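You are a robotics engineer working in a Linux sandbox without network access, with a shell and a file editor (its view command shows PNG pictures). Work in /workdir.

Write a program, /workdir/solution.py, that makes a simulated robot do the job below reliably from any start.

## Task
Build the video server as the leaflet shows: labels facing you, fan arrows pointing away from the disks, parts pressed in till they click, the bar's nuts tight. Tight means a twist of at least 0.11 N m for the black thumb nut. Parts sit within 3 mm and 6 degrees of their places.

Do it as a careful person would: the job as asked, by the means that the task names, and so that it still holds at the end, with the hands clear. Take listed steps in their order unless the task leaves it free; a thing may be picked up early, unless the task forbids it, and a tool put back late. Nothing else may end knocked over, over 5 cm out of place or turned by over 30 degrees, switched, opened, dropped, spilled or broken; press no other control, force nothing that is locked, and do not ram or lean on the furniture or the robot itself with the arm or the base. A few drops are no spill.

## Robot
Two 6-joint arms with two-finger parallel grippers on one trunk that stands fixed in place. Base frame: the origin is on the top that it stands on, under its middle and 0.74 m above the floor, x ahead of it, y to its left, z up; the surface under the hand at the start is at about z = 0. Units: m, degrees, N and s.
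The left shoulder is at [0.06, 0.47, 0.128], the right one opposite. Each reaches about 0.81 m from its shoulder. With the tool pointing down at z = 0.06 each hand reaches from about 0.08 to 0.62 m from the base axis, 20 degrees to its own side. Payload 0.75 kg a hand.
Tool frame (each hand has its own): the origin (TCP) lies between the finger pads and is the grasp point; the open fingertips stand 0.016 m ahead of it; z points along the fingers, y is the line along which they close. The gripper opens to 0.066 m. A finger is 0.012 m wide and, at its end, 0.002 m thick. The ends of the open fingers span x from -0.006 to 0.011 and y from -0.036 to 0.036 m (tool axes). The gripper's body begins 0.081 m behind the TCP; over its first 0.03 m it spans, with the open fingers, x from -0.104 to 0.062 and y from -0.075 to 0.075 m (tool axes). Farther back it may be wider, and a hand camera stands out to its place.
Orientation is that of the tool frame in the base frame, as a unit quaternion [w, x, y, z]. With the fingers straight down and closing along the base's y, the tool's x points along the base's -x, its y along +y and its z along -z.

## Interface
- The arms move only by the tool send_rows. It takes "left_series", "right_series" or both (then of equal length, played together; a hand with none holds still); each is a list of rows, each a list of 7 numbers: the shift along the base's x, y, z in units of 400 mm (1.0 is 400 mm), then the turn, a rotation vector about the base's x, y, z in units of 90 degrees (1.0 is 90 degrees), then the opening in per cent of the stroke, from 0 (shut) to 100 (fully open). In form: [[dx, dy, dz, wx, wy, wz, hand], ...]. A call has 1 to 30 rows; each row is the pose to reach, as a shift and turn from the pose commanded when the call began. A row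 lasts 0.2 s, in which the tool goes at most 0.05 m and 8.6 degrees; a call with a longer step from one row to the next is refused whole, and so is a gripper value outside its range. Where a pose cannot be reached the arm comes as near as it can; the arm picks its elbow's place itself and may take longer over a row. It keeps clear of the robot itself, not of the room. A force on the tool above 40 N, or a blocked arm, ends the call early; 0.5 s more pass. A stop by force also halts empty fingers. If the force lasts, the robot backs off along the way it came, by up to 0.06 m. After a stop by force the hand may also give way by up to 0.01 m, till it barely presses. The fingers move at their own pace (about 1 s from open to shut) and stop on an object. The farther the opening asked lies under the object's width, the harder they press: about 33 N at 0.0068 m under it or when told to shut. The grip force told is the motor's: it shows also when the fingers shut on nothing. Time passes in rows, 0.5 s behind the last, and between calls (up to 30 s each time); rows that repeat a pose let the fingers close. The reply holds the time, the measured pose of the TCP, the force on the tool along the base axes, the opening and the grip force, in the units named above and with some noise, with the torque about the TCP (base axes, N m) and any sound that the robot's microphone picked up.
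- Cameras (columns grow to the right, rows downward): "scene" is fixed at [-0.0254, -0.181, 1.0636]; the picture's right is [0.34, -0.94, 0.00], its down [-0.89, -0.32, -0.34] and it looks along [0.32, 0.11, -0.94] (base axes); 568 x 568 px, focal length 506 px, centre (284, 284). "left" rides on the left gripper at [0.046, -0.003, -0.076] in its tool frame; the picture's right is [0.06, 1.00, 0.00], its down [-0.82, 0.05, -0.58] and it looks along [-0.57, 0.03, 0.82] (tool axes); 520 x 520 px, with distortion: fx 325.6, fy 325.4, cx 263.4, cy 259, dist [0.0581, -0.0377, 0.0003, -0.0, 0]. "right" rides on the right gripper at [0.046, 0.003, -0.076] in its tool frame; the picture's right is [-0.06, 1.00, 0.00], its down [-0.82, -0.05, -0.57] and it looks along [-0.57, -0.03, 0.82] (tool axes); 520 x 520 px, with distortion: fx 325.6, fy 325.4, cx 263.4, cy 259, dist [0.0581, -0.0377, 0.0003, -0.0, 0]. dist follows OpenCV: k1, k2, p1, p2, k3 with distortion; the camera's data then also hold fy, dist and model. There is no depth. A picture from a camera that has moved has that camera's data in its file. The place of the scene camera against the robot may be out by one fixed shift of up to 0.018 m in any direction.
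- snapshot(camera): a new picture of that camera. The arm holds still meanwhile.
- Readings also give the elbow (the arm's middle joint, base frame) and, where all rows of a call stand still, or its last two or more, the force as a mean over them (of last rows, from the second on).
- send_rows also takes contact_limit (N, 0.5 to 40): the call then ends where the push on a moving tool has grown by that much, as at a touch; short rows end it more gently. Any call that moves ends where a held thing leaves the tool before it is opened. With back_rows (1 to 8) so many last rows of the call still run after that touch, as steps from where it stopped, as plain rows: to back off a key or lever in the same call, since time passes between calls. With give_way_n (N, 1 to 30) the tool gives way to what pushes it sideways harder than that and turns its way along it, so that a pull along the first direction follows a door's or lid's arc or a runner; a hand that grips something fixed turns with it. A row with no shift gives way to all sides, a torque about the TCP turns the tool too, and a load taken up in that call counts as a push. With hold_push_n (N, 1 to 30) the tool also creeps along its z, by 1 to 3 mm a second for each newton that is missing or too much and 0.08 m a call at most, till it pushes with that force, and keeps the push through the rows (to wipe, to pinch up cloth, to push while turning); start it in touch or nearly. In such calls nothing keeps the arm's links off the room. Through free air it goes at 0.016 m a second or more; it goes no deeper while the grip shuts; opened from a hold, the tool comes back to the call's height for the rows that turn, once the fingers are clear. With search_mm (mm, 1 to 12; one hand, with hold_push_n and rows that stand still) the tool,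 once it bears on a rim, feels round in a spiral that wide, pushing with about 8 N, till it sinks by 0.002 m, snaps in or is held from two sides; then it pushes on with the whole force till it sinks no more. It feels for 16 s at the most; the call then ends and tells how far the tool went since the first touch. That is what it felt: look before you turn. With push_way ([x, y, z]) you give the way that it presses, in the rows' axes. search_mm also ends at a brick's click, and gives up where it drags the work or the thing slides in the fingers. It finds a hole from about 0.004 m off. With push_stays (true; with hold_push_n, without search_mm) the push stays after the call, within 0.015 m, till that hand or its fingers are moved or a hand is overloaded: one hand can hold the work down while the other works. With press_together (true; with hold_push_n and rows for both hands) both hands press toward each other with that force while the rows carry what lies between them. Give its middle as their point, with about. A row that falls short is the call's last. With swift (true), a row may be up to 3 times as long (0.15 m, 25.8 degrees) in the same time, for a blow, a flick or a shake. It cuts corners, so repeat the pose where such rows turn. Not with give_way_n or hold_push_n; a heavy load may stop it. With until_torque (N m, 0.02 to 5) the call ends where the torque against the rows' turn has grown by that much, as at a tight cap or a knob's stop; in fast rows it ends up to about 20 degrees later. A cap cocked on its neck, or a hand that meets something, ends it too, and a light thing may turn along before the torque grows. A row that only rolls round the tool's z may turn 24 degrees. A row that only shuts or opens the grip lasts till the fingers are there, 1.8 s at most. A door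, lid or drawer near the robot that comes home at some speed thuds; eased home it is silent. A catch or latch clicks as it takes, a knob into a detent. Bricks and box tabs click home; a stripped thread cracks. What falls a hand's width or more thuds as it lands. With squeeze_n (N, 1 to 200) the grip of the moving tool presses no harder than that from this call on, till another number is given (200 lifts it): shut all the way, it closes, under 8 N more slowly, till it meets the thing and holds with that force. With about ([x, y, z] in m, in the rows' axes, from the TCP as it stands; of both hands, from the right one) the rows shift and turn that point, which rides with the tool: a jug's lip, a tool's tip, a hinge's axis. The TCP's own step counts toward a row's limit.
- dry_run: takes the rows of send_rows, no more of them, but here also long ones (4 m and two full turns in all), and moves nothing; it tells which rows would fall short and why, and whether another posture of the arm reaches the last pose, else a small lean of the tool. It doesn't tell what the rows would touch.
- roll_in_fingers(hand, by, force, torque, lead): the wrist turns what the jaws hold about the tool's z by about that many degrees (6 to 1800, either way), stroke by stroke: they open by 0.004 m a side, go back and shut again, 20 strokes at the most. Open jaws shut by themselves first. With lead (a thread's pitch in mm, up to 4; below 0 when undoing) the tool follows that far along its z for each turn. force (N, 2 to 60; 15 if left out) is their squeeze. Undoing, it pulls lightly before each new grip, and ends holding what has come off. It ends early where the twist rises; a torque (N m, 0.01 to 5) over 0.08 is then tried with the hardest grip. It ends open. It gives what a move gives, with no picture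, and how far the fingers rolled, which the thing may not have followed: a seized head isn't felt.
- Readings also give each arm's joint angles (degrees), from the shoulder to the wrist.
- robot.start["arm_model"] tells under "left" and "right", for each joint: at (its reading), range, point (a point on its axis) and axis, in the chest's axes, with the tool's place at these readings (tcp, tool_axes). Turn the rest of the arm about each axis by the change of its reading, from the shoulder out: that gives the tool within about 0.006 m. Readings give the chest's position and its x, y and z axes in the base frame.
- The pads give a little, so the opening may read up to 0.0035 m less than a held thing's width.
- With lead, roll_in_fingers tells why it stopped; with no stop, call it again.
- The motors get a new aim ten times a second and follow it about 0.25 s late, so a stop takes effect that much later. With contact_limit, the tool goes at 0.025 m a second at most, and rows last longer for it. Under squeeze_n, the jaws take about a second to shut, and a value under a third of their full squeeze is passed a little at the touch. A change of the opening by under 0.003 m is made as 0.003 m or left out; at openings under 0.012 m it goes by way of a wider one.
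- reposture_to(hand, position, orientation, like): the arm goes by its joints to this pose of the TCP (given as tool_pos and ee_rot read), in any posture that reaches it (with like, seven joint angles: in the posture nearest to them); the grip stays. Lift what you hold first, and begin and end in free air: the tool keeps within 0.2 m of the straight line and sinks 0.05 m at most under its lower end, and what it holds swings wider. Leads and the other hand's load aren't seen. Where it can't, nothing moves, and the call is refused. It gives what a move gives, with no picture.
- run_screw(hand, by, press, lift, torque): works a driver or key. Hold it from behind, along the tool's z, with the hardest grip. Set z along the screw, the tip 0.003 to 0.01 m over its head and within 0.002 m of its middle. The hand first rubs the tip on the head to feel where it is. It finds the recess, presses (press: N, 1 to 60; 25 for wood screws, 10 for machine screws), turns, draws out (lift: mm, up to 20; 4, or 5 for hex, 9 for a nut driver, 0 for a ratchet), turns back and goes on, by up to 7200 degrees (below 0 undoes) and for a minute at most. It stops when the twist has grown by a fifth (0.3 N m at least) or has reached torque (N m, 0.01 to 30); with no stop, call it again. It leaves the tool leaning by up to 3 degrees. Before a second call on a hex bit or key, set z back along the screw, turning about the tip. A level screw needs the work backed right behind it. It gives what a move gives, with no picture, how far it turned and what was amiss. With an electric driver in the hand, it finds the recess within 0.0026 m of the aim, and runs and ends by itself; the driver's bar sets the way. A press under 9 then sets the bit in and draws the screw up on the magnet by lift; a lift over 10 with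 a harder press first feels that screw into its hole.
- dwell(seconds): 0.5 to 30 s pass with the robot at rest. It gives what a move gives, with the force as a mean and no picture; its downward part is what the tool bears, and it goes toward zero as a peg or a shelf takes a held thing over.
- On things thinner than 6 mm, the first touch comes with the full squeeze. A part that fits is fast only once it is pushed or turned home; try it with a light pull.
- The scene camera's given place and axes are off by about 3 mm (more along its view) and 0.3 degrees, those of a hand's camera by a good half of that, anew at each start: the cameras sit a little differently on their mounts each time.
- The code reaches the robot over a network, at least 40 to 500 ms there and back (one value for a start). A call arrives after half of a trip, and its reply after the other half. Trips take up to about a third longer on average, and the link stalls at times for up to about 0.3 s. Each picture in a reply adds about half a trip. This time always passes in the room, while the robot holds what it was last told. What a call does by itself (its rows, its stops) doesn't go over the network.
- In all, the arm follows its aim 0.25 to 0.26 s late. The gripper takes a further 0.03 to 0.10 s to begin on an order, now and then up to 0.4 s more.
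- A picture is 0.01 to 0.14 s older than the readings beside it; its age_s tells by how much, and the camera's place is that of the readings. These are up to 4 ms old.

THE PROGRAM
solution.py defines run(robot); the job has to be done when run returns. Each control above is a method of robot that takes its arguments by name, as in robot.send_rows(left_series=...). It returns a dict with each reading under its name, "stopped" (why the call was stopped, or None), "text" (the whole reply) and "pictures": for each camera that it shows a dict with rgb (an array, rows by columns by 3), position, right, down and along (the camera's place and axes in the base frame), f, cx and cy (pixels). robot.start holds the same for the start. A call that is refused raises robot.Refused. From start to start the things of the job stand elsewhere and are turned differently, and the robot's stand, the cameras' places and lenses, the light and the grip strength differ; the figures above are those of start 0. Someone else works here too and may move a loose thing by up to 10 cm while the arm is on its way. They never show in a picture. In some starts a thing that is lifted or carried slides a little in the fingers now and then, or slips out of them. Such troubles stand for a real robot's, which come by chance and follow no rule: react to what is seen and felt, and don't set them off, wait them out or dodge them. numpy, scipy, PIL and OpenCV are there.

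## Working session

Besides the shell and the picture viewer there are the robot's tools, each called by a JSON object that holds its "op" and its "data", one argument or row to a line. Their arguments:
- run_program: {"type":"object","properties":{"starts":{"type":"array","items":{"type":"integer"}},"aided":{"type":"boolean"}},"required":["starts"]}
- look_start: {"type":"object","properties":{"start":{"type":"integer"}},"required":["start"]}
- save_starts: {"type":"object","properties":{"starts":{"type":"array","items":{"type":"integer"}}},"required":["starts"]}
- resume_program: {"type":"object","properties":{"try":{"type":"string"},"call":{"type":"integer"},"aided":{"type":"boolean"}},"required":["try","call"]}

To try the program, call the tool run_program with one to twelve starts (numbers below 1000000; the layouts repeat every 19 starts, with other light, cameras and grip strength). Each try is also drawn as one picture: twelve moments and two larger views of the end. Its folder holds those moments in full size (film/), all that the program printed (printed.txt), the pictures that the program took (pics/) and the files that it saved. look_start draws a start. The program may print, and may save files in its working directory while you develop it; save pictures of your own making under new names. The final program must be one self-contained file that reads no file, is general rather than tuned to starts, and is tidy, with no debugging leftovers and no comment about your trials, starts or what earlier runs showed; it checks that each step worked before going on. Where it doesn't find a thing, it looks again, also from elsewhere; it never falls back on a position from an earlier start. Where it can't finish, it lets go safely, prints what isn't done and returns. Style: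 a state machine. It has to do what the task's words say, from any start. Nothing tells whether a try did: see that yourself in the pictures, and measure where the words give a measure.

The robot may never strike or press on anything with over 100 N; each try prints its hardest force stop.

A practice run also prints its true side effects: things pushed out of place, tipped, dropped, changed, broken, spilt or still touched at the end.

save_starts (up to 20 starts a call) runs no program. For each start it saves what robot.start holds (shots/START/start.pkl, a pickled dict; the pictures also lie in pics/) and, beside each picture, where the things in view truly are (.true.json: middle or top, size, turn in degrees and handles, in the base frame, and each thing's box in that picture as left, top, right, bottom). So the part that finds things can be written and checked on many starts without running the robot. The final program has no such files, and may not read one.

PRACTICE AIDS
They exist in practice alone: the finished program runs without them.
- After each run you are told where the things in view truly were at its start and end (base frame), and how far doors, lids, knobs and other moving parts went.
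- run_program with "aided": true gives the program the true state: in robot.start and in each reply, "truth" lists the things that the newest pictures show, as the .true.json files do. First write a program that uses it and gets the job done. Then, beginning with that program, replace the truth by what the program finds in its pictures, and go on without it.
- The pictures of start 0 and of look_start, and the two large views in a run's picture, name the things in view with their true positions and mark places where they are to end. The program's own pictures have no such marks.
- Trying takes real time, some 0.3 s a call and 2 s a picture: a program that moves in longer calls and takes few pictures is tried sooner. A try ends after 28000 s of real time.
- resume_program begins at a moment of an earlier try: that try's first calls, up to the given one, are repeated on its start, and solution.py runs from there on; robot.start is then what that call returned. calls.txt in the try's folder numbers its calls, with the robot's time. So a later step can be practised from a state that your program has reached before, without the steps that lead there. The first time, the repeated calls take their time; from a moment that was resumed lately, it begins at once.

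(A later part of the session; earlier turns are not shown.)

```bash
cd /workdir; cat src/g_arm.py
```

```text
# ----------------------------------------------------------------------------
# An arm: moving it to where it is meant to be, and looking with its camera
# ----------------------------------------------------------------------------

class Trouble(Exception):
    """A step did not go as planned."""


def camera_pose(picture):
    pose = shift(*1000 * np.array(picture["position"]))
    pose[:3, :3] = Rotation.from_matrix(np.c_[picture["right"], picture["down"], picture["along"]]).as_matrix()
    return pose


class Encoder:
    """Turns a picture's camera pose, which is finer and newer than the last reading, into a
    reading. The two differ by a mount on the tool and by a shift in the base frame."""

    def __init__(self):
        self.rows, self.values, self.turns = [np.c_[np.zeros((3, 3)), 0.15 * np.eye(3)]], [np.zeros(3)], []

    def tool(self, reading, camera):
        self.rows.append(np.c_[reading[:3, :3], np.eye(3)])
        self.values.append(camera[:3, 3] - reading[:3, 3])
        self.turns.append(reading[:3, :3].T @ camera[:3, :3])
        places = np.linalg.lstsq(np.vstack(self.rows), np.concatenate(self.values), rcond=None)[0]
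        self.mount = shift(*places[:3])
        self.mount[:3, :3] = Rotation.from_matrix(self.turns).mean().as_matrix()
        return shift(*-places[3:]) @ camera @ inv(self.mount)


class Lag:
    """How far each joint stays behind its aim: a sag, and a friction band on the side of its
    last motion. Both grow with the arm's weight on the joint, and are learnt from the readings."""

    TYPICAL = np.array([[0, 0, 0.12, 0], [0, -1.5, 0.17, 0.8], [0, -1.35, 0.15, 0.62],
                        [0, -4.5, 0.1, 2], [0, -4.5, 0.15, 2], [0, -5, 0.14, 2]])
    ROW_SCATTER, EXACT_SCATTER = np.array([0.14, 0.16, 0.23, 0.19, 0.22, 0.23]), np.full(6, 0.06)
    GIVE = np.array([0.18, 0.18, 0.157, 0.62, 0.62, 0.62])
    PRESLIDE = 0.07

    def __init__(self, chain):
        self.chain, self.values = chain, self.TYPICAL.copy()
        self.covariance = np.array([spread(0.1, 0.01 + 0.22 * abs(sag), 0.04, 0.01 + 0.2 * band)
                                    for _, sag, _, band in self.TYPICAL])
        self.side, self.moved, self.weight = np.zeros(6), np.zeros(6), 0.0

    def terms(self, q, side):
        """What the values are multiplied by."""
        pose, points, axes = self.chain.links(q)
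        elbow, wrist, hand = (np.cross(point - points, axes)[:, 2] / 1000
                              for point in (points[2], points[3], apply(pose, (-10, 0, -100))))
        lever = hand + 0.3 * wrist + 0.5 * elbow * (np.arange(6) < 2)
        return np.c_[np.ones(6), lever, side, side * np.abs(lever)]

    def give(self, q, weight):
        """How much farther the aim has to lie for a weight between the fingers."""
        pose, points, axes = self.chain.links(q)
        return -self.GIVE * weight * np.cross(pose[:3, 3] - points, axes)[:, 2] / 1000

    def aim(self, q, side=np.zeros(6)):
        return q + self.give(q, self.weight) + (self.terms(q, side) * self.values).sum(1)

    def aims(self, q, path):
        aims, steps = [], np.diff([q, *path], axis=0)
        for step, goal in zip(steps, path):
            self.side = np.clip(self.side + step / self.PRESLIDE, -1, 1)
            aims.append(self.aim(goal, self.side))
        self.moved = np.abs(steps).sum(0)
        self.covariance[:, 0, 0] += min(0.015 + 0.002 * norm(self.moved), 0.09) ** 2
        return np.array(aims)

    def learn(self, q, aim, scatter):
        terms, misses = self.terms(q, self.side), aim - self.aim(q, self.side)
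        for j in np.flatnonzero((np.abs(self.side) == 1) & (self.moved > 2 * scatter) & (np.abs(misses) < 1)):
            covariance = self.covariance[j]
            gain = covariance @ terms[j] / (terms[j] @ covariance @ terms[j] + scatter[j] ** 2)
            self.values[j] += gain * misses[j]
            covariance -= np.outer(gain, terms[j] @ covariance)


class Arm:
    """All poses are true ones of the tool, in the kit's frame."""

    HOME = np.array([10.0, -25.0, 105.0, 0.0, 100.0, 0.0])
    EFFORT = np.array([1, 1, 1, 0.7, 0.7, 0.5])
    SWEET_SPOT = 17

    def __init__(self, robot, side, world):
        self.robot, self.side, self.world, self.chain = robot, side, world, Chain(side)
        self.lag, self.opening, self.load = Lag(self.chain), STROKE, None
        self.clicked = self.slipped = False
        self.read(robot.start)
        self.encoder = Encoder()
        self.encoder.tool(self.reading, camera_pose(robot.start["pictures"][side]))
        self.mount, self.patch = self.encoder.mount, np.eye(4)
        self.calibration = Calibration(self.chain, world.stand.pose, self.mount)
        self.aim, self.held_width, self.misses = None, 0.0, 0

    # Readings and kinematics

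    def read(self, reply):
        w, x, y, z = reply[self.side + "_ee_rot"]
        self.reading = shift(*1000 * np.array(reply[self.side + "_tool_pos"]))
        self.reading[:3, :3] = Rotation.from_quat([x, y, z, w]).as_matrix()
        q = self.chain.joints(self.reading)
        self.q = q if np.isfinite(q).all() else np.delete(reply[self.side + "_joint angles"], 2)
        self.width = 1000 * reply[self.side + "_width"]
        self.reply = self.listen(reply)

    def listen(self, reply):
        self.clicked |= any(word in reply.get("heard", "") for word in ("snap", "click"))
        self.slipped |= "left the tool" in (reply.get("stopped") or "")
        return reply

    def pose_at(self, q):
        return self.patch @ self.calibration.camera(q) @ inv(self.mount)

    @property
    def pose(self):
        return self.pose_at(self.q)

    @property
    def twist(self):
        return self.q[5] * self.chain.sign

    def joints(self, poses):
        return self.calibration.joints(inv(self.patch) @ poses @ self.mount)

    def slack(self, q):
        """How many degrees these postures are from the arm's limits; below 0 if beyond."""
        ends = np.minimum(q - self.chain.LOW, self.chain.HIGH - q).min(-1) - 2.5
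        folded = 106 + 0.3 * np.maximum(150 - np.abs(q[..., 5]), 0) - q[..., 4]
        return np.nan_to_num(np.min([ends, folded, q[..., 2] - self.chain.CRANK - 9], 0), nan=-99)

    # Motion

    def sync(self, aim):
        """Sets the commanded pose outright. For a short way, this is more exact than rows."""
        pose = self.chain.tool(aim)
        x, y, z, w = Rotation.from_matrix(pose[:3, :3]).as_quat().tolist()
        self.read(self.robot.reposture_to(hand=self.side, position=(pose[:3, 3] / 1000).tolist(),
                                          orientation=[w, x, y, z], like=np.insert(aim, 2, 0).tolist()))
        self.aim = None if self.reply["stopped"] else aim
        return self.reply["stopped"]

    def play(self, aims, **options):
        """Sends joint aims as rows. Returns why they were stopped, if they were."""
        if self.aim is None and self.sync(self.lag.aim(self.q)):
            return self.reply["stopped"]
        smooth = [self.aim]
        for aim in aims:
            gap, angle = gap_between(self.chain.tool(smooth[-1]), self.chain.tool(aim))
            smooth += list(np.linspace(smooth[-1], aim, 2 + int(max(gap / 49, angle / 8.4)))[1:])
        for first in range(1, len(smooth), 30):
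            origin, chunk = self.chain.tool(self.aim), smooth[first:first + 30]
            rows = [[*(step_between(origin, self.chain.tool(aim)) / np.repeat([400, 90], 3)).tolist(),
                     float(np.clip(100 * self.opening / STROKE, 0, 100))] for aim in chunk]
            self.read(self.robot.send_rows(**{self.side + "_series": rows}, **options))
            self.aim = chunk[-1]
            if self.reply["stopped"] or "short" in self.reply["text"]:
                self.aim = None
                return self.reply["stopped"] or "fell short"

    def paced(self, path, speed):
        """Rows along a fine path of postures, starting and ending gently."""
        poses = self.chain.tool(path)
        gaps = norm(np.diff(poses[:, :3, 3], axis=0), axis=1) / (0.2 * speed)
        angles = deg(norm(np.diff(poses[:, :3, :3], axis=0), axis=(1, 2))) / 2 ** 0.5 / min(7.6, 1 + speed / 12)
        length = np.r_[0, np.cumsum(np.maximum(gaps, angles) + 1e-9)]
        rows = 1
        while True:
            pace = np.minimum(np.minimum(np.arange(1, rows + 1), np.arange(rows, 0, -1)) * 0.4 + (speed < 70), 1)
            if pace.sum() >= length[-1]:
                marks = np.cumsum(pace) / pace.sum() * length[-1]
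                return [np.array([np.interp(mark, length, joint) for joint in path.T]) for mark in marks]
            rows += 1

    def line(self, start, goal):
        """Postures along the straight way between two poses."""
        step = step_between(start, goal)
        path = self.joints(np.array([nudged(start, step * t) for t in np.linspace(0, 1, 12)]))
        if not np.isfinite(path).all():
            raise Trouble("the way is out of reach")
        return path

    def follow(self, legs, free=True, settle=2):
        """Runs legs of (path, speed). Free motion teaches the lag and must not be stopped."""
        rows = [row for path, speed in legs for row in self.paced(path, speed)]
        stopped = self.play(self.lag.aims(self.q, rows + rows[-1:] * settle))
        if stopped and free:
            raise Trouble("the arm was stopped: " + stopped)
        if free:
            self.lag.learn(self.q, self.aim, Lag.ROW_SCATTER)

    def slide(self, goal, free=True):
        """Goes straight to a pose in short, exact moves. Joints that turn round first take up their friction."""
        start, step = self.pose, step_between(self.pose, goal)
        length = norm(step[:3]) + 2 * norm(step[3:])
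        shares = list(np.linspace(0, 1, 2 + int(length / 30))[1:])
        if length > 3 and ((self.line(start, goal)[-1] - self.q) * self.lag.side < -0.15)[1:3].any():
            shares.insert(0, 1.5 / length)
        for share in shares:
            stopped = self.sync(*self.lag.aims(self.q, self.line(start, nudged(start, share * step))[-1:]))
            if stopped:
                raise Trouble("the arm was stopped: " + stopped)
            if free:
                self.lag.learn(self.q, self.aim, Lag.EXACT_SCATTER)

    def settle_at(self, goal, tolerance=0.5):
        """Comes down to a pose, again if it lands too far beside it."""
        for attempt in range(4):
            if attempt:
                self.slide(shift(z=2.5) @ goal)
            self.slide(goal)
            if norm(step_between(goal, self.pose)[:3] * [1, 1, 0.6]) < tolerance * (1 + 0.3 * attempt):
                break

    def press(self, force):
        """Leans straight down, by aiming each joint as far beyond as it will give."""
        give = self.lag.give(self.q, -force)
        side = np.where(np.abs(give) > 0.3, np.sign(give), self.lag.side)
        shares = [*np.linspace(0, 1, 3 + int(force / 5)), 1, 1]
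        self.play([self.lag.aim(self.q, side) + share * give for share in shares])

    def push(self, force, seconds=0.6, **options):
        """Lets the robot press straight down, with the rows standing still. Returns why it stopped, if it did."""
        rows = [[0.0] * 6 + [100 * self.opening / STROKE]] * round(seconds / 0.2)
        way = (self.reading @ inv(self.pose))[:3, :3] @ -Z
        self.read(self.robot.send_rows(**{self.side + "_series": rows}, hold_push_n=force,
                                       push_way=way.tolist(), **options))
        self.aim = None
        return self.reply["stopped"] or ""

    def relax(self, force=0):
        """Takes all force off what the hand touches, or all but this much downward."""
        aim = self.lag.aim(self.q) + self.lag.give(self.q, -force)
        if self.aim is None:
            self.sync(aim)
        else:
            self.play(np.linspace(self.aim, aim, 3)[1:])

    def grip(self, opening):
        self.opening = min(opening, STROKE)
        return self.play([self.lag.aim(self.q) if self.aim is None else self.aim])

    def roll(self, angle, torque, pace=23.9):
        """Turns the hand about its own axis until the torque is met. Returns whether it was."""
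        if self.aim is None:
            self.relax()
        axis = self.chain.tool(self.aim)[:3, 2]
        turns = [0, *np.linspace(0, angle, 1 + int(np.ceil(abs(angle) / pace)))[1:], angle]
        rows = [[0.0, 0.0, 0.0, *(axis * t / 90).tolist(), 100 * self.opening / STROKE] for t in turns]
        self.read(self.robot.send_rows(**{self.side + "_series": rows}, until_torque=torque))
        self.aim = self.aim + np.eye(6)[5] * self.chain.sign * angle
        if self.reply["stopped"] or "short" in self.reply["text"]:
            self.aim = None
        return "torque" in (self.reply["stopped"] or "")

    # The load

    def take(self, part, grip):
        """Notes a part as held. The pads centre and align it; the rest is as the hand came down."""
        miss = inv(part.pose @ grip) @ self.pose
        part.in_hand = inv(grip @ shift(miss[0, 3], 0, miss[2, 3]) @ ry(turn_of(miss)[1]))
        part.carrier, self.load, self.lag.weight, self.held_width = None, part, part.kind.weight, self.width
        self.slipped, self.misses = False, 0

    def let_go(self):
        self.load.in_hand, self.load, self.lag.weight = None, None, 0.0

    def dropped(self):
        return self.load and (self.slipped or self.width < min(self.held_width - 1.5, 0.6 * self.held_width))

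    def find_load(self, view):
        """Fits the load to a view, as it was taken and as it may have slid. A small one lies in the
        fingers' shadow, so a slide is believed only if it is plain to see."""
        part, pad, axes = self.load, self.pose @ shift(*TIP - 6 * Z), np.kron(np.eye(2), self.pose[:3, :3])
        slides = Slides(view, part, pad)

        def fitted(pose, handicap):
            part.pose = pose
            fit = align([view], [part], pad[:3, 3], axes @ spread(0.8, 0.4, 0.8, 1, 1.5, 1) @ axes.T)
            return slides.score() - handicap, fit.share, part.pose

        taken = fitted(self.pose @ part.in_hand, -0.3 * part.kind.small)
        guesses = [(pose, handicap) for swivel, handicap in ((0.5, 0.08), (12, 0.16))
                   for pose in slides.likely_poses(swivel)]
        _, part.share, part.pose = max([taken, *(fitted(*guess) for guess in guesses)], key=lambda result: result[0])
        if len(part.likely_poses()) > 1:
            read_marks(part, view)
        part.in_hand = inv(self.pose) @ part.pose

    # Finding a way

    def clear(self, q, relief, ease=TRAVEL):
        """Whether the arm, with its load or with open fingers, is clear of everything in these postures."""
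        poses = self.pose_at(q)
        free = relief.admits(poses, self.width if self.load else STROKE, ease)
        if self.load:
            free &= relief.above(poses @ self.load.in_hand, self.load.kind.skin,
                                 relief.MAPS[ease, 0], 1.6 * relief.HEADROOM[ease, 0]) > 0
        _, joints, _ = self.chain.links(q + self.calibration.offsets)
        forearm = apply(self.calibration.base, np.linspace(joints[:, 2], joints[:, 3], 8))
        heights = relief.height(forearm[..., 0], forearm[..., 1], 5)
        return free & (forearm[..., 2] - 45 > heights).all(0)

    def raised(self, q):
        """Postures above this one: straight up, and swung up at the shoulder."""
        straight = self.joints(np.array([shift(z=height) @ self.pose_at(q) for height in (35, 80)]))
        swung = np.clip(q + np.outer((5, 12, 20, 30), [0, -1, 0, 0, 1, 0]), self.chain.LOW + 3, self.chain.HIGH - 3)
        return [*straight[self.slack(straight) > -1], *swung]

    def route(self, start, goal):
        """The quickest legs between two postures, by way of others. Less room means less speed."""
        relief = self.world.relief(self.load)
        others = (start + goal) / 2 + np.random.default_rng(0).normal(size=(120, 6)) * [25, 25, 25, 20, 25, 20]
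        others = others[self.slack(others) > 0]
        nodes = np.array([start, goal, *self.raised(start), *self.raised(goal), *others[self.clear(others, relief)][:30]])
        costs, legs = 12 + norm((nodes[:, None] - nodes) * self.EFFORT, axis=2), {}
        while len(legs) < 200:
            totals, before = dijkstra(costs, indices=0, return_predecessors=True)
            if totals[1] == np.inf:
                break
            hops = [(before[1], 1)]
            while hops[0][0]:
                hops.insert(0, (before[hops[0][0]], hops[0][0]))
            if all(hop in legs for hop in hops):
                return [legs[hop] for hop in hops]
            a, b = next(hop for hop in hops if hop not in legs)
            path = np.linspace(nodes[a], nodes[b], 3 + int(np.abs(nodes[a] - nodes[b]) @ [1, 1, 0.8, 0.4, 0.4, 0.25]))
            for ease, speed, toll in ((TRAVEL, 220, 1), (NEAR, 90, 6), (TIGHT, 45, 20), (None, 0, np.inf)):
                if not ease or self.clear(path[2 * (a == 0):len(path) - (b == 1)], relief, ease).all():
                    costs[a, b], legs[a, b] = toll * costs[a, b], (path, speed)
                    break
        raise Trouble("there is no clear way")

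    def over(self, pose, least):
        """The lowest posture straight above a pose from which the arm can travel."""
        q = self.joints(np.array([shift(z=height) @ pose for height in np.arange(least, 160, 8)]))
        q = q[np.logical_and.accumulate(self.slack(q) > -2)]
        if not len(q):
            raise Trouble("there is no room above")
        relief = self.world.relief(self.load)
        return q[(self.clear(q, relief).astype(int) + self.clear(q, relief, NEAR)).argmax()]

    def way_up(self, least):
        """The leg that takes the hand out from between things."""
        return self.line(self.pose, self.pose_at(self.over(self.pose, least))), 90

    def rise(self, least):
        self.follow([self.way_up(least)], free=False, settle=0)

    def travel(self, goal, before=(), after=()):
        """Goes to a posture through free air, between the given legs."""
        self.opening = self.opening if self.load else STROKE
        start = before[-1][0][-1] if before else self.q
        self.follow([*before, *self.route(start, goal), *after])
        self.patch = np.eye(4)

    def park(self):
        if np.abs(self.q - self.HOME).max() > 5:
            self.travel(self.HOME)

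    # Sight

    def riders(self):
        return [Body(finger_mask(round(self.width)), inv(self.mount))]

    def snap(self):
        picture = self.listen(self.robot.snapshot(camera=self.side))["pictures"][self.side]
        q = self.q = self.chain.joints(self.encoder.tool(self.reading, camera_pose(picture)))
        if self.load:
            self.load.pose = self.pose @ self.load.in_hand
        view = View(picture, self.patch @ self.calibration.camera(q), self.world.bodies(), self.riders())
        view.q = q
        return view

    def register(self, view):
        """Lays a view on the kit's edges. Returns the fit, if it can be trusted."""
        view.pose = expected = self.calibration.camera(view.q)
        fit = align([view], self.world.kit, expected[:3, 3], self.calibration.doubt(view.q), move_views=True)
        if fit.share > 0.35 and fit.count > 25:
            return fit
        view.pose = expected

    def track(self, view, carrier):
        """Follows the chassis or the tray, if it is seen much better somewhere else than where it was."""
        riders = [carrier, *(part for part in self.world.parts if part.carrier is carrier)]
        results, before, usual = [], carrier.pose, np.trace(self.calibration.doubt(view.q)[:2, :2]) ** 0.5
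        for doubt, handicap in ((usual, 0), (2.5, 0.07), (8, 0.15)):
            fit = align([view], riders, self.pose[:3, 3], spread(doubt, doubt, 0.3, 0.03, 0.03, doubt / 2.5))
            results.append((fit.share - handicap, fit, carrier.pose))
            self.world.move(carrier, before)
            if fit.share > 0.7:
                break
        _, fit, pose = max(results, key=lambda result: result[0])
        if fit.share > 0.45 and fit.count > 60 and norm(fit.step[:2]) + abs(fit.step[5]) > 0.8 + 1.5 * usual:
            self.world.move(carrier, pose)

    def look(self, carrier=None):
        """A picture, with its pose corrected by the kit. It also teaches the calibration."""
        self.patch = np.eye(4)
        view = self.snap()
        if carrier:
            self.track(view, carrier)
        fit = self.register(view)
        if fit:
            self.calibration.add(view.q, nudged(view.pose, fit.bias), fit.information)
            self.patch = view.pose @ inv(self.calibration.camera(view.q))
        return view

    def would_see(self, q, point):
        x, y, z = apply(inv(self.calibration.camera(q)), point)
        return abs(x) < 0.5 * z and -0.55 * z < y < 0.3 * z

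    def vantage(self, point, distance, dislike=lambda ways: 0, slants=(0, 15, 30, 45), near=None):
        """A posture from which the camera sees the point, if there is one. Dislike rates the ways of looking."""
        circle = np.arange(0, 360, 22.5)
        slant, azimuth, roll = (a.ravel() for a in np.meshgrid(slants, circle, circle))
        cameras = np.tile(np.eye(4), (len(slant), 1, 1))
        cameras[:, :3, :3] = spin(2, azimuth) @ spin(1, 180 - slant) @ spin(2, roll)
        ways = cameras[:, :3, 2].copy()
        cameras[:, :3, 3] = point - distance * ways
        q = self.calibration.joints(cameras @ rx(-self.SWEET_SPOT))
        cost = norm((q - (self.q if near is None else near)) * self.EFFORT, axis=1) + 0.6 * slant + dislike(ways)
        order = np.flatnonzero((self.slack(q) > 0) & ((slant > 0) | (azimuth == 0)))
        order = order[np.argsort(cost[order])]
        relief, screen = self.world.relief(self.load), self.world.relief(self.load, *self.world.unsurveyed)
        sight = np.outer(np.linspace(0, distance - 25, 80), Z)
        for first in range(0, len(order), 24):
            ids = order[first:first + 24]
            ids = ids[self.clear(q[ids], relief) & (screen.above(cameras[ids], sight) > 0)]
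            if len(ids):
                return q[ids[0]]

    def find_kit(self):
        """The first sighting of the kit, which is told by its two green boards."""
        for k in range(6):
            posture = self.vantage(np.array([10.0, 0, 20]) + 30 * (k % 3) * self.chain.sign * Y, 340,
                                   lambda ways: 90 * norm(ways - rz(25 * (k % 2))[:3, :3] @ [0.4, 0, -0.9], axis=1))
            if posture is not None:
                self.travel(posture)
            view = self.snap()
            for pose in [inv(place) @ view.pose for place in green_places(view)]:
                view.pose = pose
                pivot = view.on_level(view.centre - [0, 100], PCB)
                align([view], self.world.kit, pivot, spread(9, 9, 7, 2.5, 2.5, 2.5), move_views=True, finest=2)
                fit = align([view], self.world.kit, view.pose[:3, 3], spread(3, 3, 3, 0.7, 0.7, 0.7), move_views=True)
                if fit.share > 0.42:
                    self.calibration.add(view.q, view.pose, fit.information)
                    self.world.stand.pose = self.calibration.base
                    return view
        raise Trouble("the kit is not to be seen")

    def find_fingers(self, views):
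        """Corrects the camera's place on the hand by the open fingers in some pictures."""
        fingers = Body(fingertip_shape(self.width), np.eye(4))
        views = [copy.copy(view) for view in views]
        for view in views:
            view.pose, view.scenery, view.riders = self.mount, [BACKDROP], []
        fit = align(views, [fingers], self.mount[:3, 3], spread(1.8, 1.4, 2.2, 0.15, 0.15, 0.15))
        if fit.share > 0.3:
            self.mount = inv(fingers.pose) @ self.mount


def green_places(view):
    """Poses of the kit that lay its boards on the green in a picture, the best first."""
    pitch = 6.0
    xs, ys = np.arange(-330, 330, pitch), np.arange(-420, 420, pitch)
    points = np.stack(np.meshgrid(xs, ys, [PCB], indexing="ij"), -1).reshape(-1, 3)
    colours = view.colours(view.project(points).reshape(len(xs), len(ys), 2), 1.5)
    shown = view.sees(view.scene()[-1:], points).reshape(len(xs), len(ys))
    green = colours[..., 1] > 1.25 * np.maximum(colours[..., 0], colours[..., 2]) + 2
    evidence = (shown * np.where(green, 1, -0.25)).astype(np.float32)
    grid = np.stack(np.meshgrid(np.arange(-162, 163, pitch), np.arange(-240, 241, pitch), indexing="ij"), -1)
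    peaks = []
    for yaw in (-12, -6, 0, 6, 12):
        x, y = np.moveaxis(grid @ rz(yaw)[:2, :2], -1, 0)
        pattern = np.full(x.shape, -0.7, np.float32)
        for (x0, x1), (y0, y1) in (MAINBOARD, BACKPLANE):
            pattern[(x > x0) & (x < x1) & (y > y0) & (y < y1)] = 1
        score = cv2.filter2D(evidence, -1, pattern, borderType=cv2.BORDER_CONSTANT)
        peaks += [(score[i, j] * (1 - abs(yaw) / 200), xs[i], ys[j], yaw)
                  for i, j in np.argwhere((score == cv2.dilate(score, np.ones((15, 15)))) & (score > 0))]
    places = []
    for _, x, y, yaw in sorted(peaks, reverse=True):
        if all(norm(place[:2, 3] - (x, y)) > 40 for place in places):
            places.append(shift(x, y) @ rz(yaw))
    return places[:3]
```

```bash
cd /workdir; cat src/i_finding.py src/j_planning.py
```

```text
# ----------------------------------------------------------------------------
# Finding the parts in pictures
# ----------------------------------------------------------------------------

PITCH, CLOSE_BY = 2.0, 230.0
CELLS = np.mgrid[-340:440:PITCH, -660:520:PITCH, :1][..., 0].transpose(1, 2, 0).astype(np.float32)
TONES = np.array([[1 / 3, 1 / 3, 1 / 3], [1.4, -1.4, 0], [0.7, 0.7, -1.4]], np.float32)
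Lead = collections.namedtuple("Lead", "promise kind point distance", defaults=(190,))


def tone(colours):
    """Brightness and hue of colours, on a scale where light adds."""
    return np.log(np.asarray(colours, np.float32) + 6) @ TONES.T


def blurred(values, weights, size):
    """The weighted mean round each cell, and the weight that went into it."""
    def box_blur(image):
        return cv2.blur(cv2.blur(image.astype(np.float32), (size, size)), (size, size))
    total = box_blur(weights)
    if values.ndim > weights.ndim:
        weights, total = weights[..., None], total[..., None]
    return box_blur(values * weights) / (total + 1e-3), total


def peaks_of(image, size, least):
    return np.argwhere((image == cv2.dilate(image, np.ones((size, size)))) & (image > least))


class Ground:
    """The bare table and tray as a picture shows them, seen from above and freed from the light."""

    def __init__(self, view, world):
        self.view, eye = view, view.pose[:3, 3]
        reach, rough = np.clip(2.1 * eye[2], 330, 520), CELLS[::6, ::6]
        i, j = np.nonzero(view.inside(view.project(rough)) & (norm(rough - eye, axis=2) < reach))
        self.window = np.s_[6 * i.min(initial=60):6 * i.max(initial=61), 6 * j.min(initial=90):6 * j.max(initial=91)]
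        self.points = points = CELLS[self.window].copy()
        points[..., 2] = world.floor(points)
        pixels = view.project(points)
        shown = view.inside(pixels, 3) & (norm(points - eye, axis=2) < reach)
        shown[shown] = view.sees(view.scene(), points[shown], 0.06)
        colours = tone(view.colours(pixels, 1.0))
        self.shown, self.change = np.zeros_like(shown), np.zeros_like(colours, np.float16)
        self.brightness, change = colours[..., 0].copy(), colours - self.bare()
        for level in (0, BOARD_TOP):
            mask = cv2.erode((shown & (points[..., 2] == level)).astype(np.uint8), np.ones((3, 3))) > 0
            usual = mask & (norm(change[..., 1:], axis=2) < 0.45)
            if usual.sum() < 100:
                continue
            light = typical = np.median(change[usual], axis=0)
            for scatter in (0.3, 0.2):
                weights = mask * np.exp(-0.5 * ((change - light) ** 2).sum(2) / scatter ** 2)
                light = typical + blurred(change - typical, weights, 35)[0]
            self.shown |= mask
            self.change[mask] = (change - light)[mask]

    def bare(self):
        return np.where(self.points[..., 2:] > 0, tone(BOARD), tone(TABLE))

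    def patches(self, kind):
        """The patches that have this sort's colour and about its size: how clearly, and where."""
        way = tone(kind.colour) - self.bare()
        along = (self.change * way).sum(2) / (way * way).sum(2)
        aside = norm(self.change - np.clip(along, 0, 1.6)[..., None] * way, axis=2)
        likeness = np.clip(along, 0, 1) * np.exp(-0.5 * (aside / (0.2 + 0.3 * norm(way, axis=2))) ** 2)
        size = int(np.sort(kind.size)[1] / PITCH / 3) * 2 + 1
        (inner, seen), (outer, _) = blurred(likeness, self.shown, size), blurred(likeness, self.shown, 3 * size)
        contrast = (inner - outer) * np.minimum(2 * seen, 1)
        return [(contrast[tuple(spot)], self, likeness, spot) for spot in peaks_of(contrast, 2 * size + 1, 0.13)]

    def outline_guesses(self, kind, likeness, spot):
        """How well the sort's outline covers a patch, and the poses in which it does best."""
        point, reach = self.points[tuple(spot)], int(0.3 * kind.size.max() / PITCH) + 2
        half = int(0.8 * kind.size.max() / PITCH) + 6
        shown, coloured = (cv2.getRectSubPix(np.pad(image.astype(np.float32), 1), (2 * (half + reach) + 1,) * 2,
                                             (spot[1] + 1.0, spot[0] + 1.0))
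                           for image in (self.shown, likeness * self.shown))
        guesses = []
        for attitude in kind.outlines:
            corners = apply(attitude, kind.shape.corners)
            pose = placed(attitude, point - Z * corners[:, 2].min())
            corners = self.view.on_level(self.view.project(corners + pose[:3, 3]), point[2])[:, :2] - point[:2]
            middle = (corners.min(0) + corners.max(0)) / 2
            inside = np.zeros((2 * half + 1,) * 2, np.uint8)
            for solid in np.split(np.rint(8 * ((corners - middle) / PITCH + half)).astype(np.int32), kind.shape.starts[1:]):
                cv2.fillConvexPoly(inside, cv2.convexHull(solid[:, ::-1]), 1, shift=3)
            rim = cv2.dilate(inside, np.ones((7, 7))) - inside
            (filled, area), (spilt, border) = ([cv2.matchTemplate(image, mask.astype(np.float32), cv2.TM_CCORR)
                                                for image in (coloured, shown)] for mask in (inside, rim))
            score = filled / (0.75 * area + 0.25 * inside.sum() + 1) - spilt / (border + 1)
            best = np.unravel_index(score.argmax(), score.shape)
            guesses.append((score[best], shift(*(np.array(best) - reach) * PITCH - middle) @ pose))
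        guesses.sort(key=lambda guess: -guess[0])
        poses = [pose for score, pose in guesses if score > guesses[0][0] - 0.3]
        sides = [int(np.abs(pose[2, :3]).argmax()) for pose in poses]
        order = np.argsort([sides[:k].count(side) for k, side in enumerate(sides)], kind="stable")
        return guesses[0][0], self.view, [poses[k] for k in order]

    def fin_guesses(self):
        """Poses of the heat sink, which has the tray's colour: a dark hole with stripes beside it."""
        ring = np.pad(np.zeros((3, 3), np.uint8), 1, constant_values=1)
        depth = (cv2.erode(self.brightness, ring) - self.brightness) * self.shown
        yaws, across = np.arange(0, 360, 3.0), np.arange(-19.5, 20)
        fins = np.stack(np.meshgrid(across, PIN_SPAN + np.linspace(-15, 15, 5), [20.5]), -1)[:, :, 0]
        fins = np.einsum("yij,abj->yabi", spin(2, yaws), fins)
        for spot in sorted(map(tuple, peaks_of(depth, 5, 0.2)), key=lambda spot: -depth[spot])[:6]:
            hole = self.view.on_level(self.view.project(self.points[spot]), self.points[spot][2] + 7.5)
            pixels = self.view.project(hole + fins)
            slopes = np.diff(tone(self.view.colours(pixels, 0.6))[..., 0]) * self.view.inside(pixels)[..., 1:]
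            stripes = np.abs(np.clip(slopes, -0.2, 0.2).mean(1) @ np.exp(2j * np.pi * across[1:] / FIN_PITCH)) / 4
            yield stripes.max(), self.view, [shift(*hole) @ rz(yaws[stripes.argmax()]) @ shift(0, PIN_SPAN, 6.5)]


class Strangers:
    """The cells at which a picture shows something of a strange hue, such as a cloth."""

    def __init__(self, ground):
        self.view, self.window, self.shown = ground.view, ground.window, ground.shown
        self.strange = ground.shown & (norm(ground.change[..., 1:], axis=2) > 0.5)


def clutter(all_strangers, parts):
    """A relief of the things that belong neither to the kit nor to its parts."""
    votes = np.zeros(CELLS.shape[:2])
    for seen in all_strangers:
        seen.strange[seen.strange] = seen.view.sees(parts, CELLS[seen.window][seen.strange])
        votes[seen.window] += seen.shown * np.where(seen.strange, 1, -1)
    mask = cv2.morphologyEx((votes > 0).astype(np.uint8), cv2.MORPH_CLOSE, np.ones((5, 5)))
    mask = cv2.morphologyEx(mask, cv2.MORPH_OPEN, np.ones((11, 11)))
    heights = np.minimum(0.8 * PITCH * cv2.distanceTransform(mask, cv2.DIST_L2, 3), 40) + BOARD_TOP * mask
    heights, relief = np.kron(heights, np.ones((int(PITCH),) * 2)), Relief([])
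    i, j = (CELLS[0, 0, :2] - Relief.LOW).astype(int)
    relief.heights[i:i + heights.shape[0], j:j + heights.shape[1]] = heights
    return relief


def best_views(views, part, count=3):
    """The views that show most of a part."""
    points = apply(part.pose, part.kind.skin[::max(1, len(part.kind.skin) // 60)])

    def worth(view):
        pixels = view.project(points)
        if not view.inside(pixels).any():
            return 0
        seen = view.sees([body for body in view.scene() if body is not part], points, 2).mean()
        return seen ** 2 * cv2.contourArea(cv2.convexHull(pixels.astype(np.float32))) ** 0.5

    rated = sorted(((worth(view), k) for k, view in enumerate(views)), reverse=True)
    return [views[k] for value, k in rated[:count] if value > 0.45 * rated[0][0]]


def hue_agreement(part, views):
    """How well the pictures agree with the colours of the part's top, from 0 to 1."""
    points, misses = apply(part.pose, 0.9 * part.kind.skin), []
    points = points[points[:, 2] > np.interp(0.75, (0, 1), (points[:, 2].min(), points[:, 2].max()))]
    for view in views:
        pixels = view.project(points[::max(1, len(points) // 60)])
        _, hit, expected = view.cast(view.scene([part]), view.slopes(pixels))
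        shown = view.inside(pixels) & (hit == 0)
        if shown.any():
            seen, hue = tone(view.colours(pixels[shown], 1.0))[:, 1:], tone(expected[shown])[:, 1:]
            strength = np.clip((seen * hue).sum(1) / ((hue * hue).sum(1) + 1e-6), 0.5, 1.3)
            misses += list(norm(seen - strength[:, None] * hue, axis=1))
    return 1 / (1 + (np.median(misses) / (0.6 + 0.15 * norm(tone(part.kind.colour)[1:]))) ** 4) if misses else 0


def rate(part, fit, views):
    """How surely a fit shows the part. Chance fits come more easily from afar."""
    far = all(norm(view.pose[:3, 3] - part.pose[:3, 3]) > CLOSE_BY for view in views)
    return fit.share * min(fit.count / 16, 1) * hue_agreement(part, views) * (0.84 if far else 1)


def fit_part(part, views, world, *doubts):
    """Lays a resting part on its edges, trying each doubt: how far it may be off, in mm."""
    start, results = part.pose if part.carrier else world.settled(part.kind, part.pose, views[0]), []
    for doubt in doubts:
        tilt = 0.5 + (np.abs(start[2, :3]).max() < 0.999) * (1 + doubt / 3)
        prior = spread(doubt, doubt, 0.2 + tilt / 2, tilt, tilt, min(10, deg(1.6 * doubt / part.kind.size.max())))
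        part.pose = start
        prior = {world.tray: spread(0.3, 0.4, 0.3, 0.4, 0.4, 0.3),
                 world.chassis: spread(doubt / 2, doubt / 2, 2 + doubt, 1 + doubt, 1 + doubt, doubt)}.get(part.carrier, prior)
        fit = align(views, [part], start[:3, 3], prior)
        results.append((rate(part, fit, views), part.pose))
    part.share, part.pose = max(results, key=lambda result: result[0])
    return part.share


def read_marks(part, view):
    """Adds what a view shows of the part's marks, and turns the part to its likeliest twin pose."""
    twins = part.kind.twins
    poses = part.pose @ twins
    for k, part.pose in enumerate(poses if len(twins) > 1 else ()):
        edges = Edges(view, view.scene([part]), [part], part.pose[:3, 3], reach=1.5, marks_only=True)
        if edges.count:
            part.evidence[k] += edges.weight @ (edges.likeness.max(1) - 0.5)
    best = part.evidence.argmax()
    part.pose = poses[best]
    part.evidence = part.evidence[[np.abs(twins - twins[best] @ twin).sum((1, 2)).argmin() for twin in twins]]


def find_leaflet(world, views):
    """Lays the leaflet, which leans behind the kit, on its edges."""
    leaflet, results = world.leaflet, []
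    points = apply(LEAFLET_PLACE, LEAFLET.points[LEAFLET.points[:, 2] < 120])
    views = sorted(views, key=lambda view: -view.inside(view.project(points)).sum())[:6]
    for y in range(-40, 41, 20):
        leaflet.pose = shift(y=y) @ LEAFLET_PLACE
        fit = align(views, [leaflet], leaflet.pose[:3, 3], spread(7, 8, 0.1, 0.1, 2, 1.2), finest=1.8)
        results.append((fit.share, leaflet.pose))
    leaflet.pose = max(results, key=lambda result: result[0])[1]


class Finder:
    """Searches pictures for the parts that are missing, and tells where to look next."""

    def __init__(self, world):
        self.world, self.views, self.strangers = world, [], []
        self.leads, self.visited, self.fruitless = [], [], 0
        self.coverage = np.zeros(CELLS.shape[:2], np.float32)

    def missing(self):
        wanted = collections.Counter(kind for kind, _ in STEPS)
        return wanted - collections.Counter(part.kind for part in self.world.parts)

    def search(self, views):
        self.views = self.views[-20:] + views
        self.fruitless += 1
        for kind in self.missing():
            self.keep(self.in_racks(kind))
        grounds = [Ground(view, self.world) for view in views]
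        for ground in grounds:
            distance = norm(ground.points - ground.view.pose[:3, 3], axis=2)
            self.coverage[ground.window] += ground.shown * (250 / distance) ** 3
            self.strangers.append(Strangers(ground))
        for kind, count in sorted(self.missing().items(), key=lambda item: -item[0].size.prod()):
            if kind.ups:
                self.keep(self.on_ground(kind, grounds, count))
        self.world.clutter = clutter(self.strangers, self.world.parts)

    def keep(self, parts):
        for part in sorted(parts, key=lambda part: -part.share):
            if part.kind not in self.missing() or not self.has_room(part):
                continue
            if part.share > part.kind.least_share:
                self.world.parts.append(part)
                self.fruitless = 0
                for view in self.views:
                    view.scenery.append(part)
            else:
                self.leads.append(Lead(part.share / part.kind.least_share, part.kind, part.pose[:3, 3]))

    def has_room(self, part):
        if part.carrier:
            return all(norm(part.pose[:3, 3] - other.pose[:3, 3]) > 20 for other in self.world.parts)
        points = apply(part.pose, 0.85 * part.kind.skin)
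        heights = self.world.relief(cloths=False).height(points[:, 0], points[:, 1])
        return np.mean(heights > BOARD_TOP + 3) < 0.04

    def confirm(self, part):
        views = best_views(self.views, part, 6)
        if views and part.share > 0.5 * part.kind.least_share:
            for view in views:
                read_marks(part, view)
            fit_part(part, views[:3], self.world, 1, 2.5)
        return part

    def in_racks(self, kind):
        for rack in kind.racks:
            part = Part(kind, self.world.tray.pose @ rack, self.world.tray)
            fit_part(part, best_views(self.views, part, 2), self.world, 0)
            yield self.confirm(part)

    def sightings(self, kind, grounds, most):
        if kind is HEAT_SINK:
            return [guess for ground in grounds for guess in ground.fin_guesses()]
        patches = sorted((patch for ground in grounds for patch in ground.patches(kind)), key=lambda patch: -patch[0])
        points, sightings = [], []
        for _, ground, likeness, spot in patches:
            point = ground.points[tuple(spot)]
            if (len(points) < most and ground.view.sees(self.world.parts, point[None])[0]
                    and sum(norm(point - other) < 0.7 * kind.size.max() for other in points) < 2):
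                points.append(point)
                sightings.append(ground.outline_guesses(kind, likeness, spot))
        return sightings

    def on_ground(self, kind, grounds, count):
        """Fits the sort to the best sightings, and to the very best in many attitudes. The others are leads."""
        most, sure, parts = 4 + int(len(grounds) * count / 3), [], []
        doubts = [1.3] if kind is HEAT_SINK else [2 + kind.size.max() / 25, 12][:1 + (kind is CASE_FAN)]

        def is_new(pose):
            return all(norm(pose[:3, 3] - other.pose[:3, 3]) > 0.7 * kind.size.max() for other in sure)

        for score, view, poses in sorted(self.sightings(kind, grounds, most + 6), key=lambda sighting: -sighting[0]):
            guesses = list(filter(self.has_room, (Part(kind, self.world.settled(kind, pose, view)) for pose in poses)))
            if not guesses or not is_new(guesses[0].pose):
                continue
            self.leads.append(Lead(1.3 * score, kind, guesses[0].pose[:3, 3]))
            if len(parts) < most and len(sure) < count and score > 0.2:
                guesses = guesses[:18 if len(parts) - len(sure) < 2 else 4]
                shown = best_views(self.views, guesses[0], 2) or [view]
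                for guess in guesses:
                    if fit_part(guess, shown, self.world, *doubts) > kind.least_share + 0.1:
                        break
                parts.append(self.confirm(max(guesses, key=lambda guess: guess.share)))
                if parts[-1].share > kind.least_share + 0.03 and is_new(parts[-1].pose):
                    sure.append(parts[-1])
        return parts

    def revisit(self, view, wanted):
        """Fits a part and its neighbours to a close view. Those that are gone are forgotten."""
        for part in [part for part in self.world.parts if not part.built]:
            points = apply(part.pose, part.kind.skin[::max(1, len(part.kind.skin) // 60)])
            shown = view.sees([body for body in view.scene() if body is not part], points, 2).mean()
            if part is wanted or (shown > 0.8 and not part.carrier
                                  and norm(part.pose[:3, 3] - wanted.pose[:3, 3]) < 110):
                before = part.pose
                if fit_part(part, [view], self.world, 1, 2 + part.kind.size.max() / 25) > 0.8 * part.kind.least_share:
                    read_marks(part, view)
                else:
                    part.pose = before
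                    if part.carrier is not self.world.chassis or part.failures > 3:
                        self.forget(part)
                        view.scenery.remove(part)

    def forget(self, part):
        """Gives up on where a part was, and on all pictures that may show it there."""
        self.world.parts.remove(part)
        self.views, self.visited, self.fruitless = [], [], 0
        self.leads.append(Lead(2, part.kind, part.pose[:3, 3] * [1, 1, 0], 270))
        self.coverage += 1
        self.coverage[norm(CELLS - self.leads[-1].point, axis=2) < 140] = 0

    def next_place(self, arms):
        """The best lead that has not been followed up, in turns with what has been seen least. When
        that leads nowhere, everything is looked over anew."""
        if self.fruitless % 36 == 12:
            self.coverage[:] = 0
        known = [part.pose[:3, 3] for part in self.world.parts]
        leads = [lead for lead in self.leads if lead.kind in self.missing() and lead.promise > 0.45
                 and all(norm((lead.point - point)[:2]) > 20 for point in known)
                 and all(norm(np.r_[lead.point[:2], lead.distance] - place) > 25 for place in self.visited)]
        if leads and len(self.visited) % 3 < 1 + (self.fruitless < 12):
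            _, _, point, distance = max(leads, key=lambda lead: lead.promise)
        else:
            reach = np.min([norm((CELLS - apply(arm.calibration.base, arm.chain.shoulder))[..., :2], axis=2)
                            for arm in arms], 0)
            ahead = apply(inv(self.world.stand.pose), CELLS)
            free = self.world.relief().height(CELLS[..., 0], CELLS[..., 1]) <= BOARD_TOP
            unseen = np.exp(-self.coverage) * free * (reach < 640) * (ahead[..., 0] > 20) * (np.abs(ahead[..., 1]) < 540)
            point = CELLS.reshape(-1, 3)[cv2.GaussianBlur(unseen.astype(np.float32), (0, 0), 14).argmax()]
            self.coverage[norm(CELLS - point, axis=2) < 50] += 1
            distance = 190
        self.visited.append(np.r_[point[:2], distance])
        return point, distance
# ----------------------------------------------------------------------------
# Planning grips, and resting places between them
# ----------------------------------------------------------------------------

Transfer = collections.namedtuple("Transfer", "arm grip width start target role openings cost")
WIND = 158.0


def free_spots(world, relief, arms, part):
    """A few places on the table or the tray with room for a part, handy for the arms."""
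    grid = np.stack(np.meshgrid(np.arange(-240, 300, 20.0), np.arange(-480, 400, 20.0), [0.0]), -1).reshape(-1, 3)
    grid[:, 2] = world.floor(grid)
    circle = spin(2, np.arange(0, 360, 20.0))[:, :, 0]
    disc = grid[:, None] + np.vstack([circle * (part.kind.size.max() / 2 + 4) * k for k in (0.3, 0.65, 1)])
    flat = (relief.height(disc[..., 0], disc[..., 1], 3) == grid[:, 2:]) & (world.floor(disc) == grid[:, 2:])
    grid = grid[flat.all(1)]
    ring = grid[:, None] + np.vstack([circle * radius for radius in (60, 110)])
    crowding = np.minimum(relief.height(ring[..., 0], ring[..., 1], 4), 100).mean(1)
    spots = []
    for arm in arms:
        reach = norm((grid - apply(arm.calibration.base, arm.chain.shoulder))[:, :2], axis=1)
        chosen = []
        for spot in grid[np.argsort(np.abs(reach - 380) + 3 * crowding + 0.1 * norm(grid - part.pose[:3, 3], axis=1))]:
            if len(chosen) < 4 and all(norm(spot - other) > 70 for other in chosen):
                chosen.append(spot)
        spots += chosen
    return spots


class Planner:
    """Rates every grip of each arm at each pose of a part: where it is, in its seat and at
    rest on free spots. Clearance is checked only along the best chain of transfers."""

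    REGRASP, MISHAP, GOOD_ENOUGH, UNCHECKED = 6.0, 6.0, 16.0, 1.0
    FITS = ((8.0, ROOMY, 0.0), (8.0, TIGHT, 1.5), (4.5, TIGHT, 5.0), (4.5, BARE, 14.0))

    def __init__(self, world, arms, part, seat, first_stops):
        self.world, self.arms, self.part, self.kind, self.first_stops = world, arms, part, part.kind, first_stops
        self.relief = world.relief(part)
        self.grips, self.widths, self.grip_costs = self.kind.grips, self.kind.widths, self.kind.grip_costs
        self.holder = next((arm for arm in arms if arm.load is part), None)
        if self.holder:
            self.grips = np.concatenate([self.grips, [inv(part.in_hand)]])
            self.widths, self.grip_costs = np.append(self.widths, self.holder.width + 1), np.append(self.grip_costs, 0)
        self.poses, self.roles = np.zeros((0, 4, 4)), np.zeros(0, str)
        self.costs, self.checked = np.zeros((0, len(arms), len(self.grips)), np.float32), set()
        self.add(part.pose @ self.kind.alike, "start", 70)
        self.add(seat @ self.kind.alike, "seat", self.kind.fitting.lean, seat[:3, 2])

    def add(self, poses, role, lean, up=Z):
        upward = np.einsum("nj,gjk->ngk", up @ poses[:, :3, :3], self.grips[:, :3, :3])
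        tilt, slope = deg(np.arccos(np.clip(-upward[..., 2], -1, 1))), deg(np.arcsin(np.abs(upward[..., 1]).clip(0, 1)))
        n, g = np.nonzero((tilt < lean + 0.5) & (slope < 22))
        tools = poses[n] @ self.grips[g]
        awkward = (1 + (role == "seat")) * (tilt[n, g] / 30) ** 2 + (slope[n, g] / 10) ** 2 + self.grip_costs[g]
        costs = np.full((len(poses), *self.costs.shape[1:]), np.inf, np.float32)
        for k, arm in enumerate(self.arms):
            q = arm.joints(np.array([tools, shift(z=self.kind.fitting.entry + 30) @ tools]))
            slack, bend = arm.slack(q).min(0), q[0, :, 2] - Chain.CRANK
            twist = q[0, :, 5] * arm.chain.sign + WIND * (role == "seat" and self.kind is THUMB_NUT)
            strain = np.maximum(55 - bend, 0) ** 2 / 100 + np.maximum(10 - slack, 0) / 4 + np.abs(twist) / 400
            for hand in (pose for culprit, pose in self.part.mishaps if culprit is arm):
                strain += self.MISHAP * (np.abs(tools - hand) < [0.3, 0.3, 0.3, 60]).all((1, 2))
            costs[n, k, g] = np.where(slack > 1, strain + awkward + self.UNCHECKED, np.inf)
        self.poses, self.costs = np.concatenate([self.poses, poses]), np.concatenate([self.costs, costs])
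        self.roles = np.append(self.roles, [role] * len(poses))

    def room(self, tools, width):
        """How wide the fingers can open at these poses of the hand, and what the lack of room costs."""
        openings, costs = np.full(len(tools), width + 4.5), np.full(len(tools), np.inf)
        for room, ease, cost in self.FITS:
            ids = np.flatnonzero(costs == np.inf)
            for opening in (min(width + room, STROKE), width):
                ids = ids[self.relief.admits(tools[ids], opening, ease)]
            openings[ids], costs[ids] = width + room, cost
        return openings, costs

    def check(self, node, k):
        """Adds the cost of tight places to the grips at one pose."""
        self.checked.add((node, k))
        costs = self.costs[node, k]
        for width in set(self.widths[np.isfinite(costs)]):
            ids = np.flatnonzero(np.isfinite(costs) & (self.widths == width))
            costs[ids] += self.room(self.poses[node] @ self.grips[ids], width)[1] - self.UNCHECKED

    def chain(self):
        """The cheapest transfers, as (from, arm, grip, to), with their cost."""
        arrive = np.where(self.roles == "seat", 0, np.inf).astype(np.float32)
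        between = (self.roles == "rack") | (self.roles == "spot")
        for _ in range(3):
            holding = (self.costs + arrive[:, None, None]).min(0)
            arrive = np.where(between, (self.costs + holding).min((1, 2)) + self.REGRASP, arrive)
        onward = np.where(np.isin(self.roles, self.first_stops), arrive, np.inf)
        leave, transfers, total = np.where(self.roles[:, None, None] == "start", self.costs, np.inf), [], np.inf
        if self.holder:
            leave[:] = np.inf
            leave[0, self.arms.index(self.holder), -1] = 0
        while not transfers or between[transfers[-1][3]]:
            costs = leave + (self.costs + onward[:, None, None]).min(0)
            node, k, g = np.unravel_index(costs.argmin(), costs.shape)
            if costs[node, k, g] == np.inf:
                break
            total = total if transfers else costs[node, k, g]
            transfers.append((node, k, g, (self.costs[:, k, g] + onward).argmin()))
            leave[:], onward = np.inf, arrive
            leave[transfers[-1][3]] = self.costs[transfers[-1][3]]
        return transfers, total

    def solve(self):
        for _ in range(400):
            transfers, cost = self.chain()
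            unchecked = {(node, k) for start, k, _, end in transfers for node in (start, end)} - self.checked
            if not unchecked:
                return transfers, cost
            for node, k in unchecked:
                self.check(node, k)
        return [], np.inf

    def rests(self):
        """Poses in which the part can be put down: in an empty rack, or on a free spot."""
        others = [part.pose[:3, 3] for part in self.world.parts if part is not self.part]
        racks = [rack for rack in (self.world.tray.pose @ rack for rack in self.kind.racks)
                 if all(norm(rack[:3, 3] - other) > 20 for other in others)]
        self.add(np.array([rack @ same for rack in racks for same in self.kind.alike]).reshape(-1, 4, 4), "rack", 56)
        attitudes = [yaw @ upright(up) for up in self.kind.ups for yaw in ROUND_TURNS]
        heights = [-apply(attitude, self.kind.shape.corners)[:, 2].min() for attitude in attitudes]
        self.add(np.array([placed(attitude, spot + height * Z)
                           for spot in free_spots(self.world, self.relief, self.arms, self.part)
                           for attitude, height in zip(attitudes, heights)]).reshape(-1, 4, 4), "spot", 56)

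    def first_transfer(self):
        transfers, cost = self.solve()
        if cost > self.GOOD_ENOUGH:
            self.rests()
            transfers, cost = self.solve()
        if transfers:
            start, k, g, end = transfers[0]
            grip, width, poses = self.grips[g], self.widths[g], self.poses[[start, end]]
            return Transfer(self.arms[k], grip, width, *poses, self.roles[end], self.room(poses @ grip, width)[0], cost)
```

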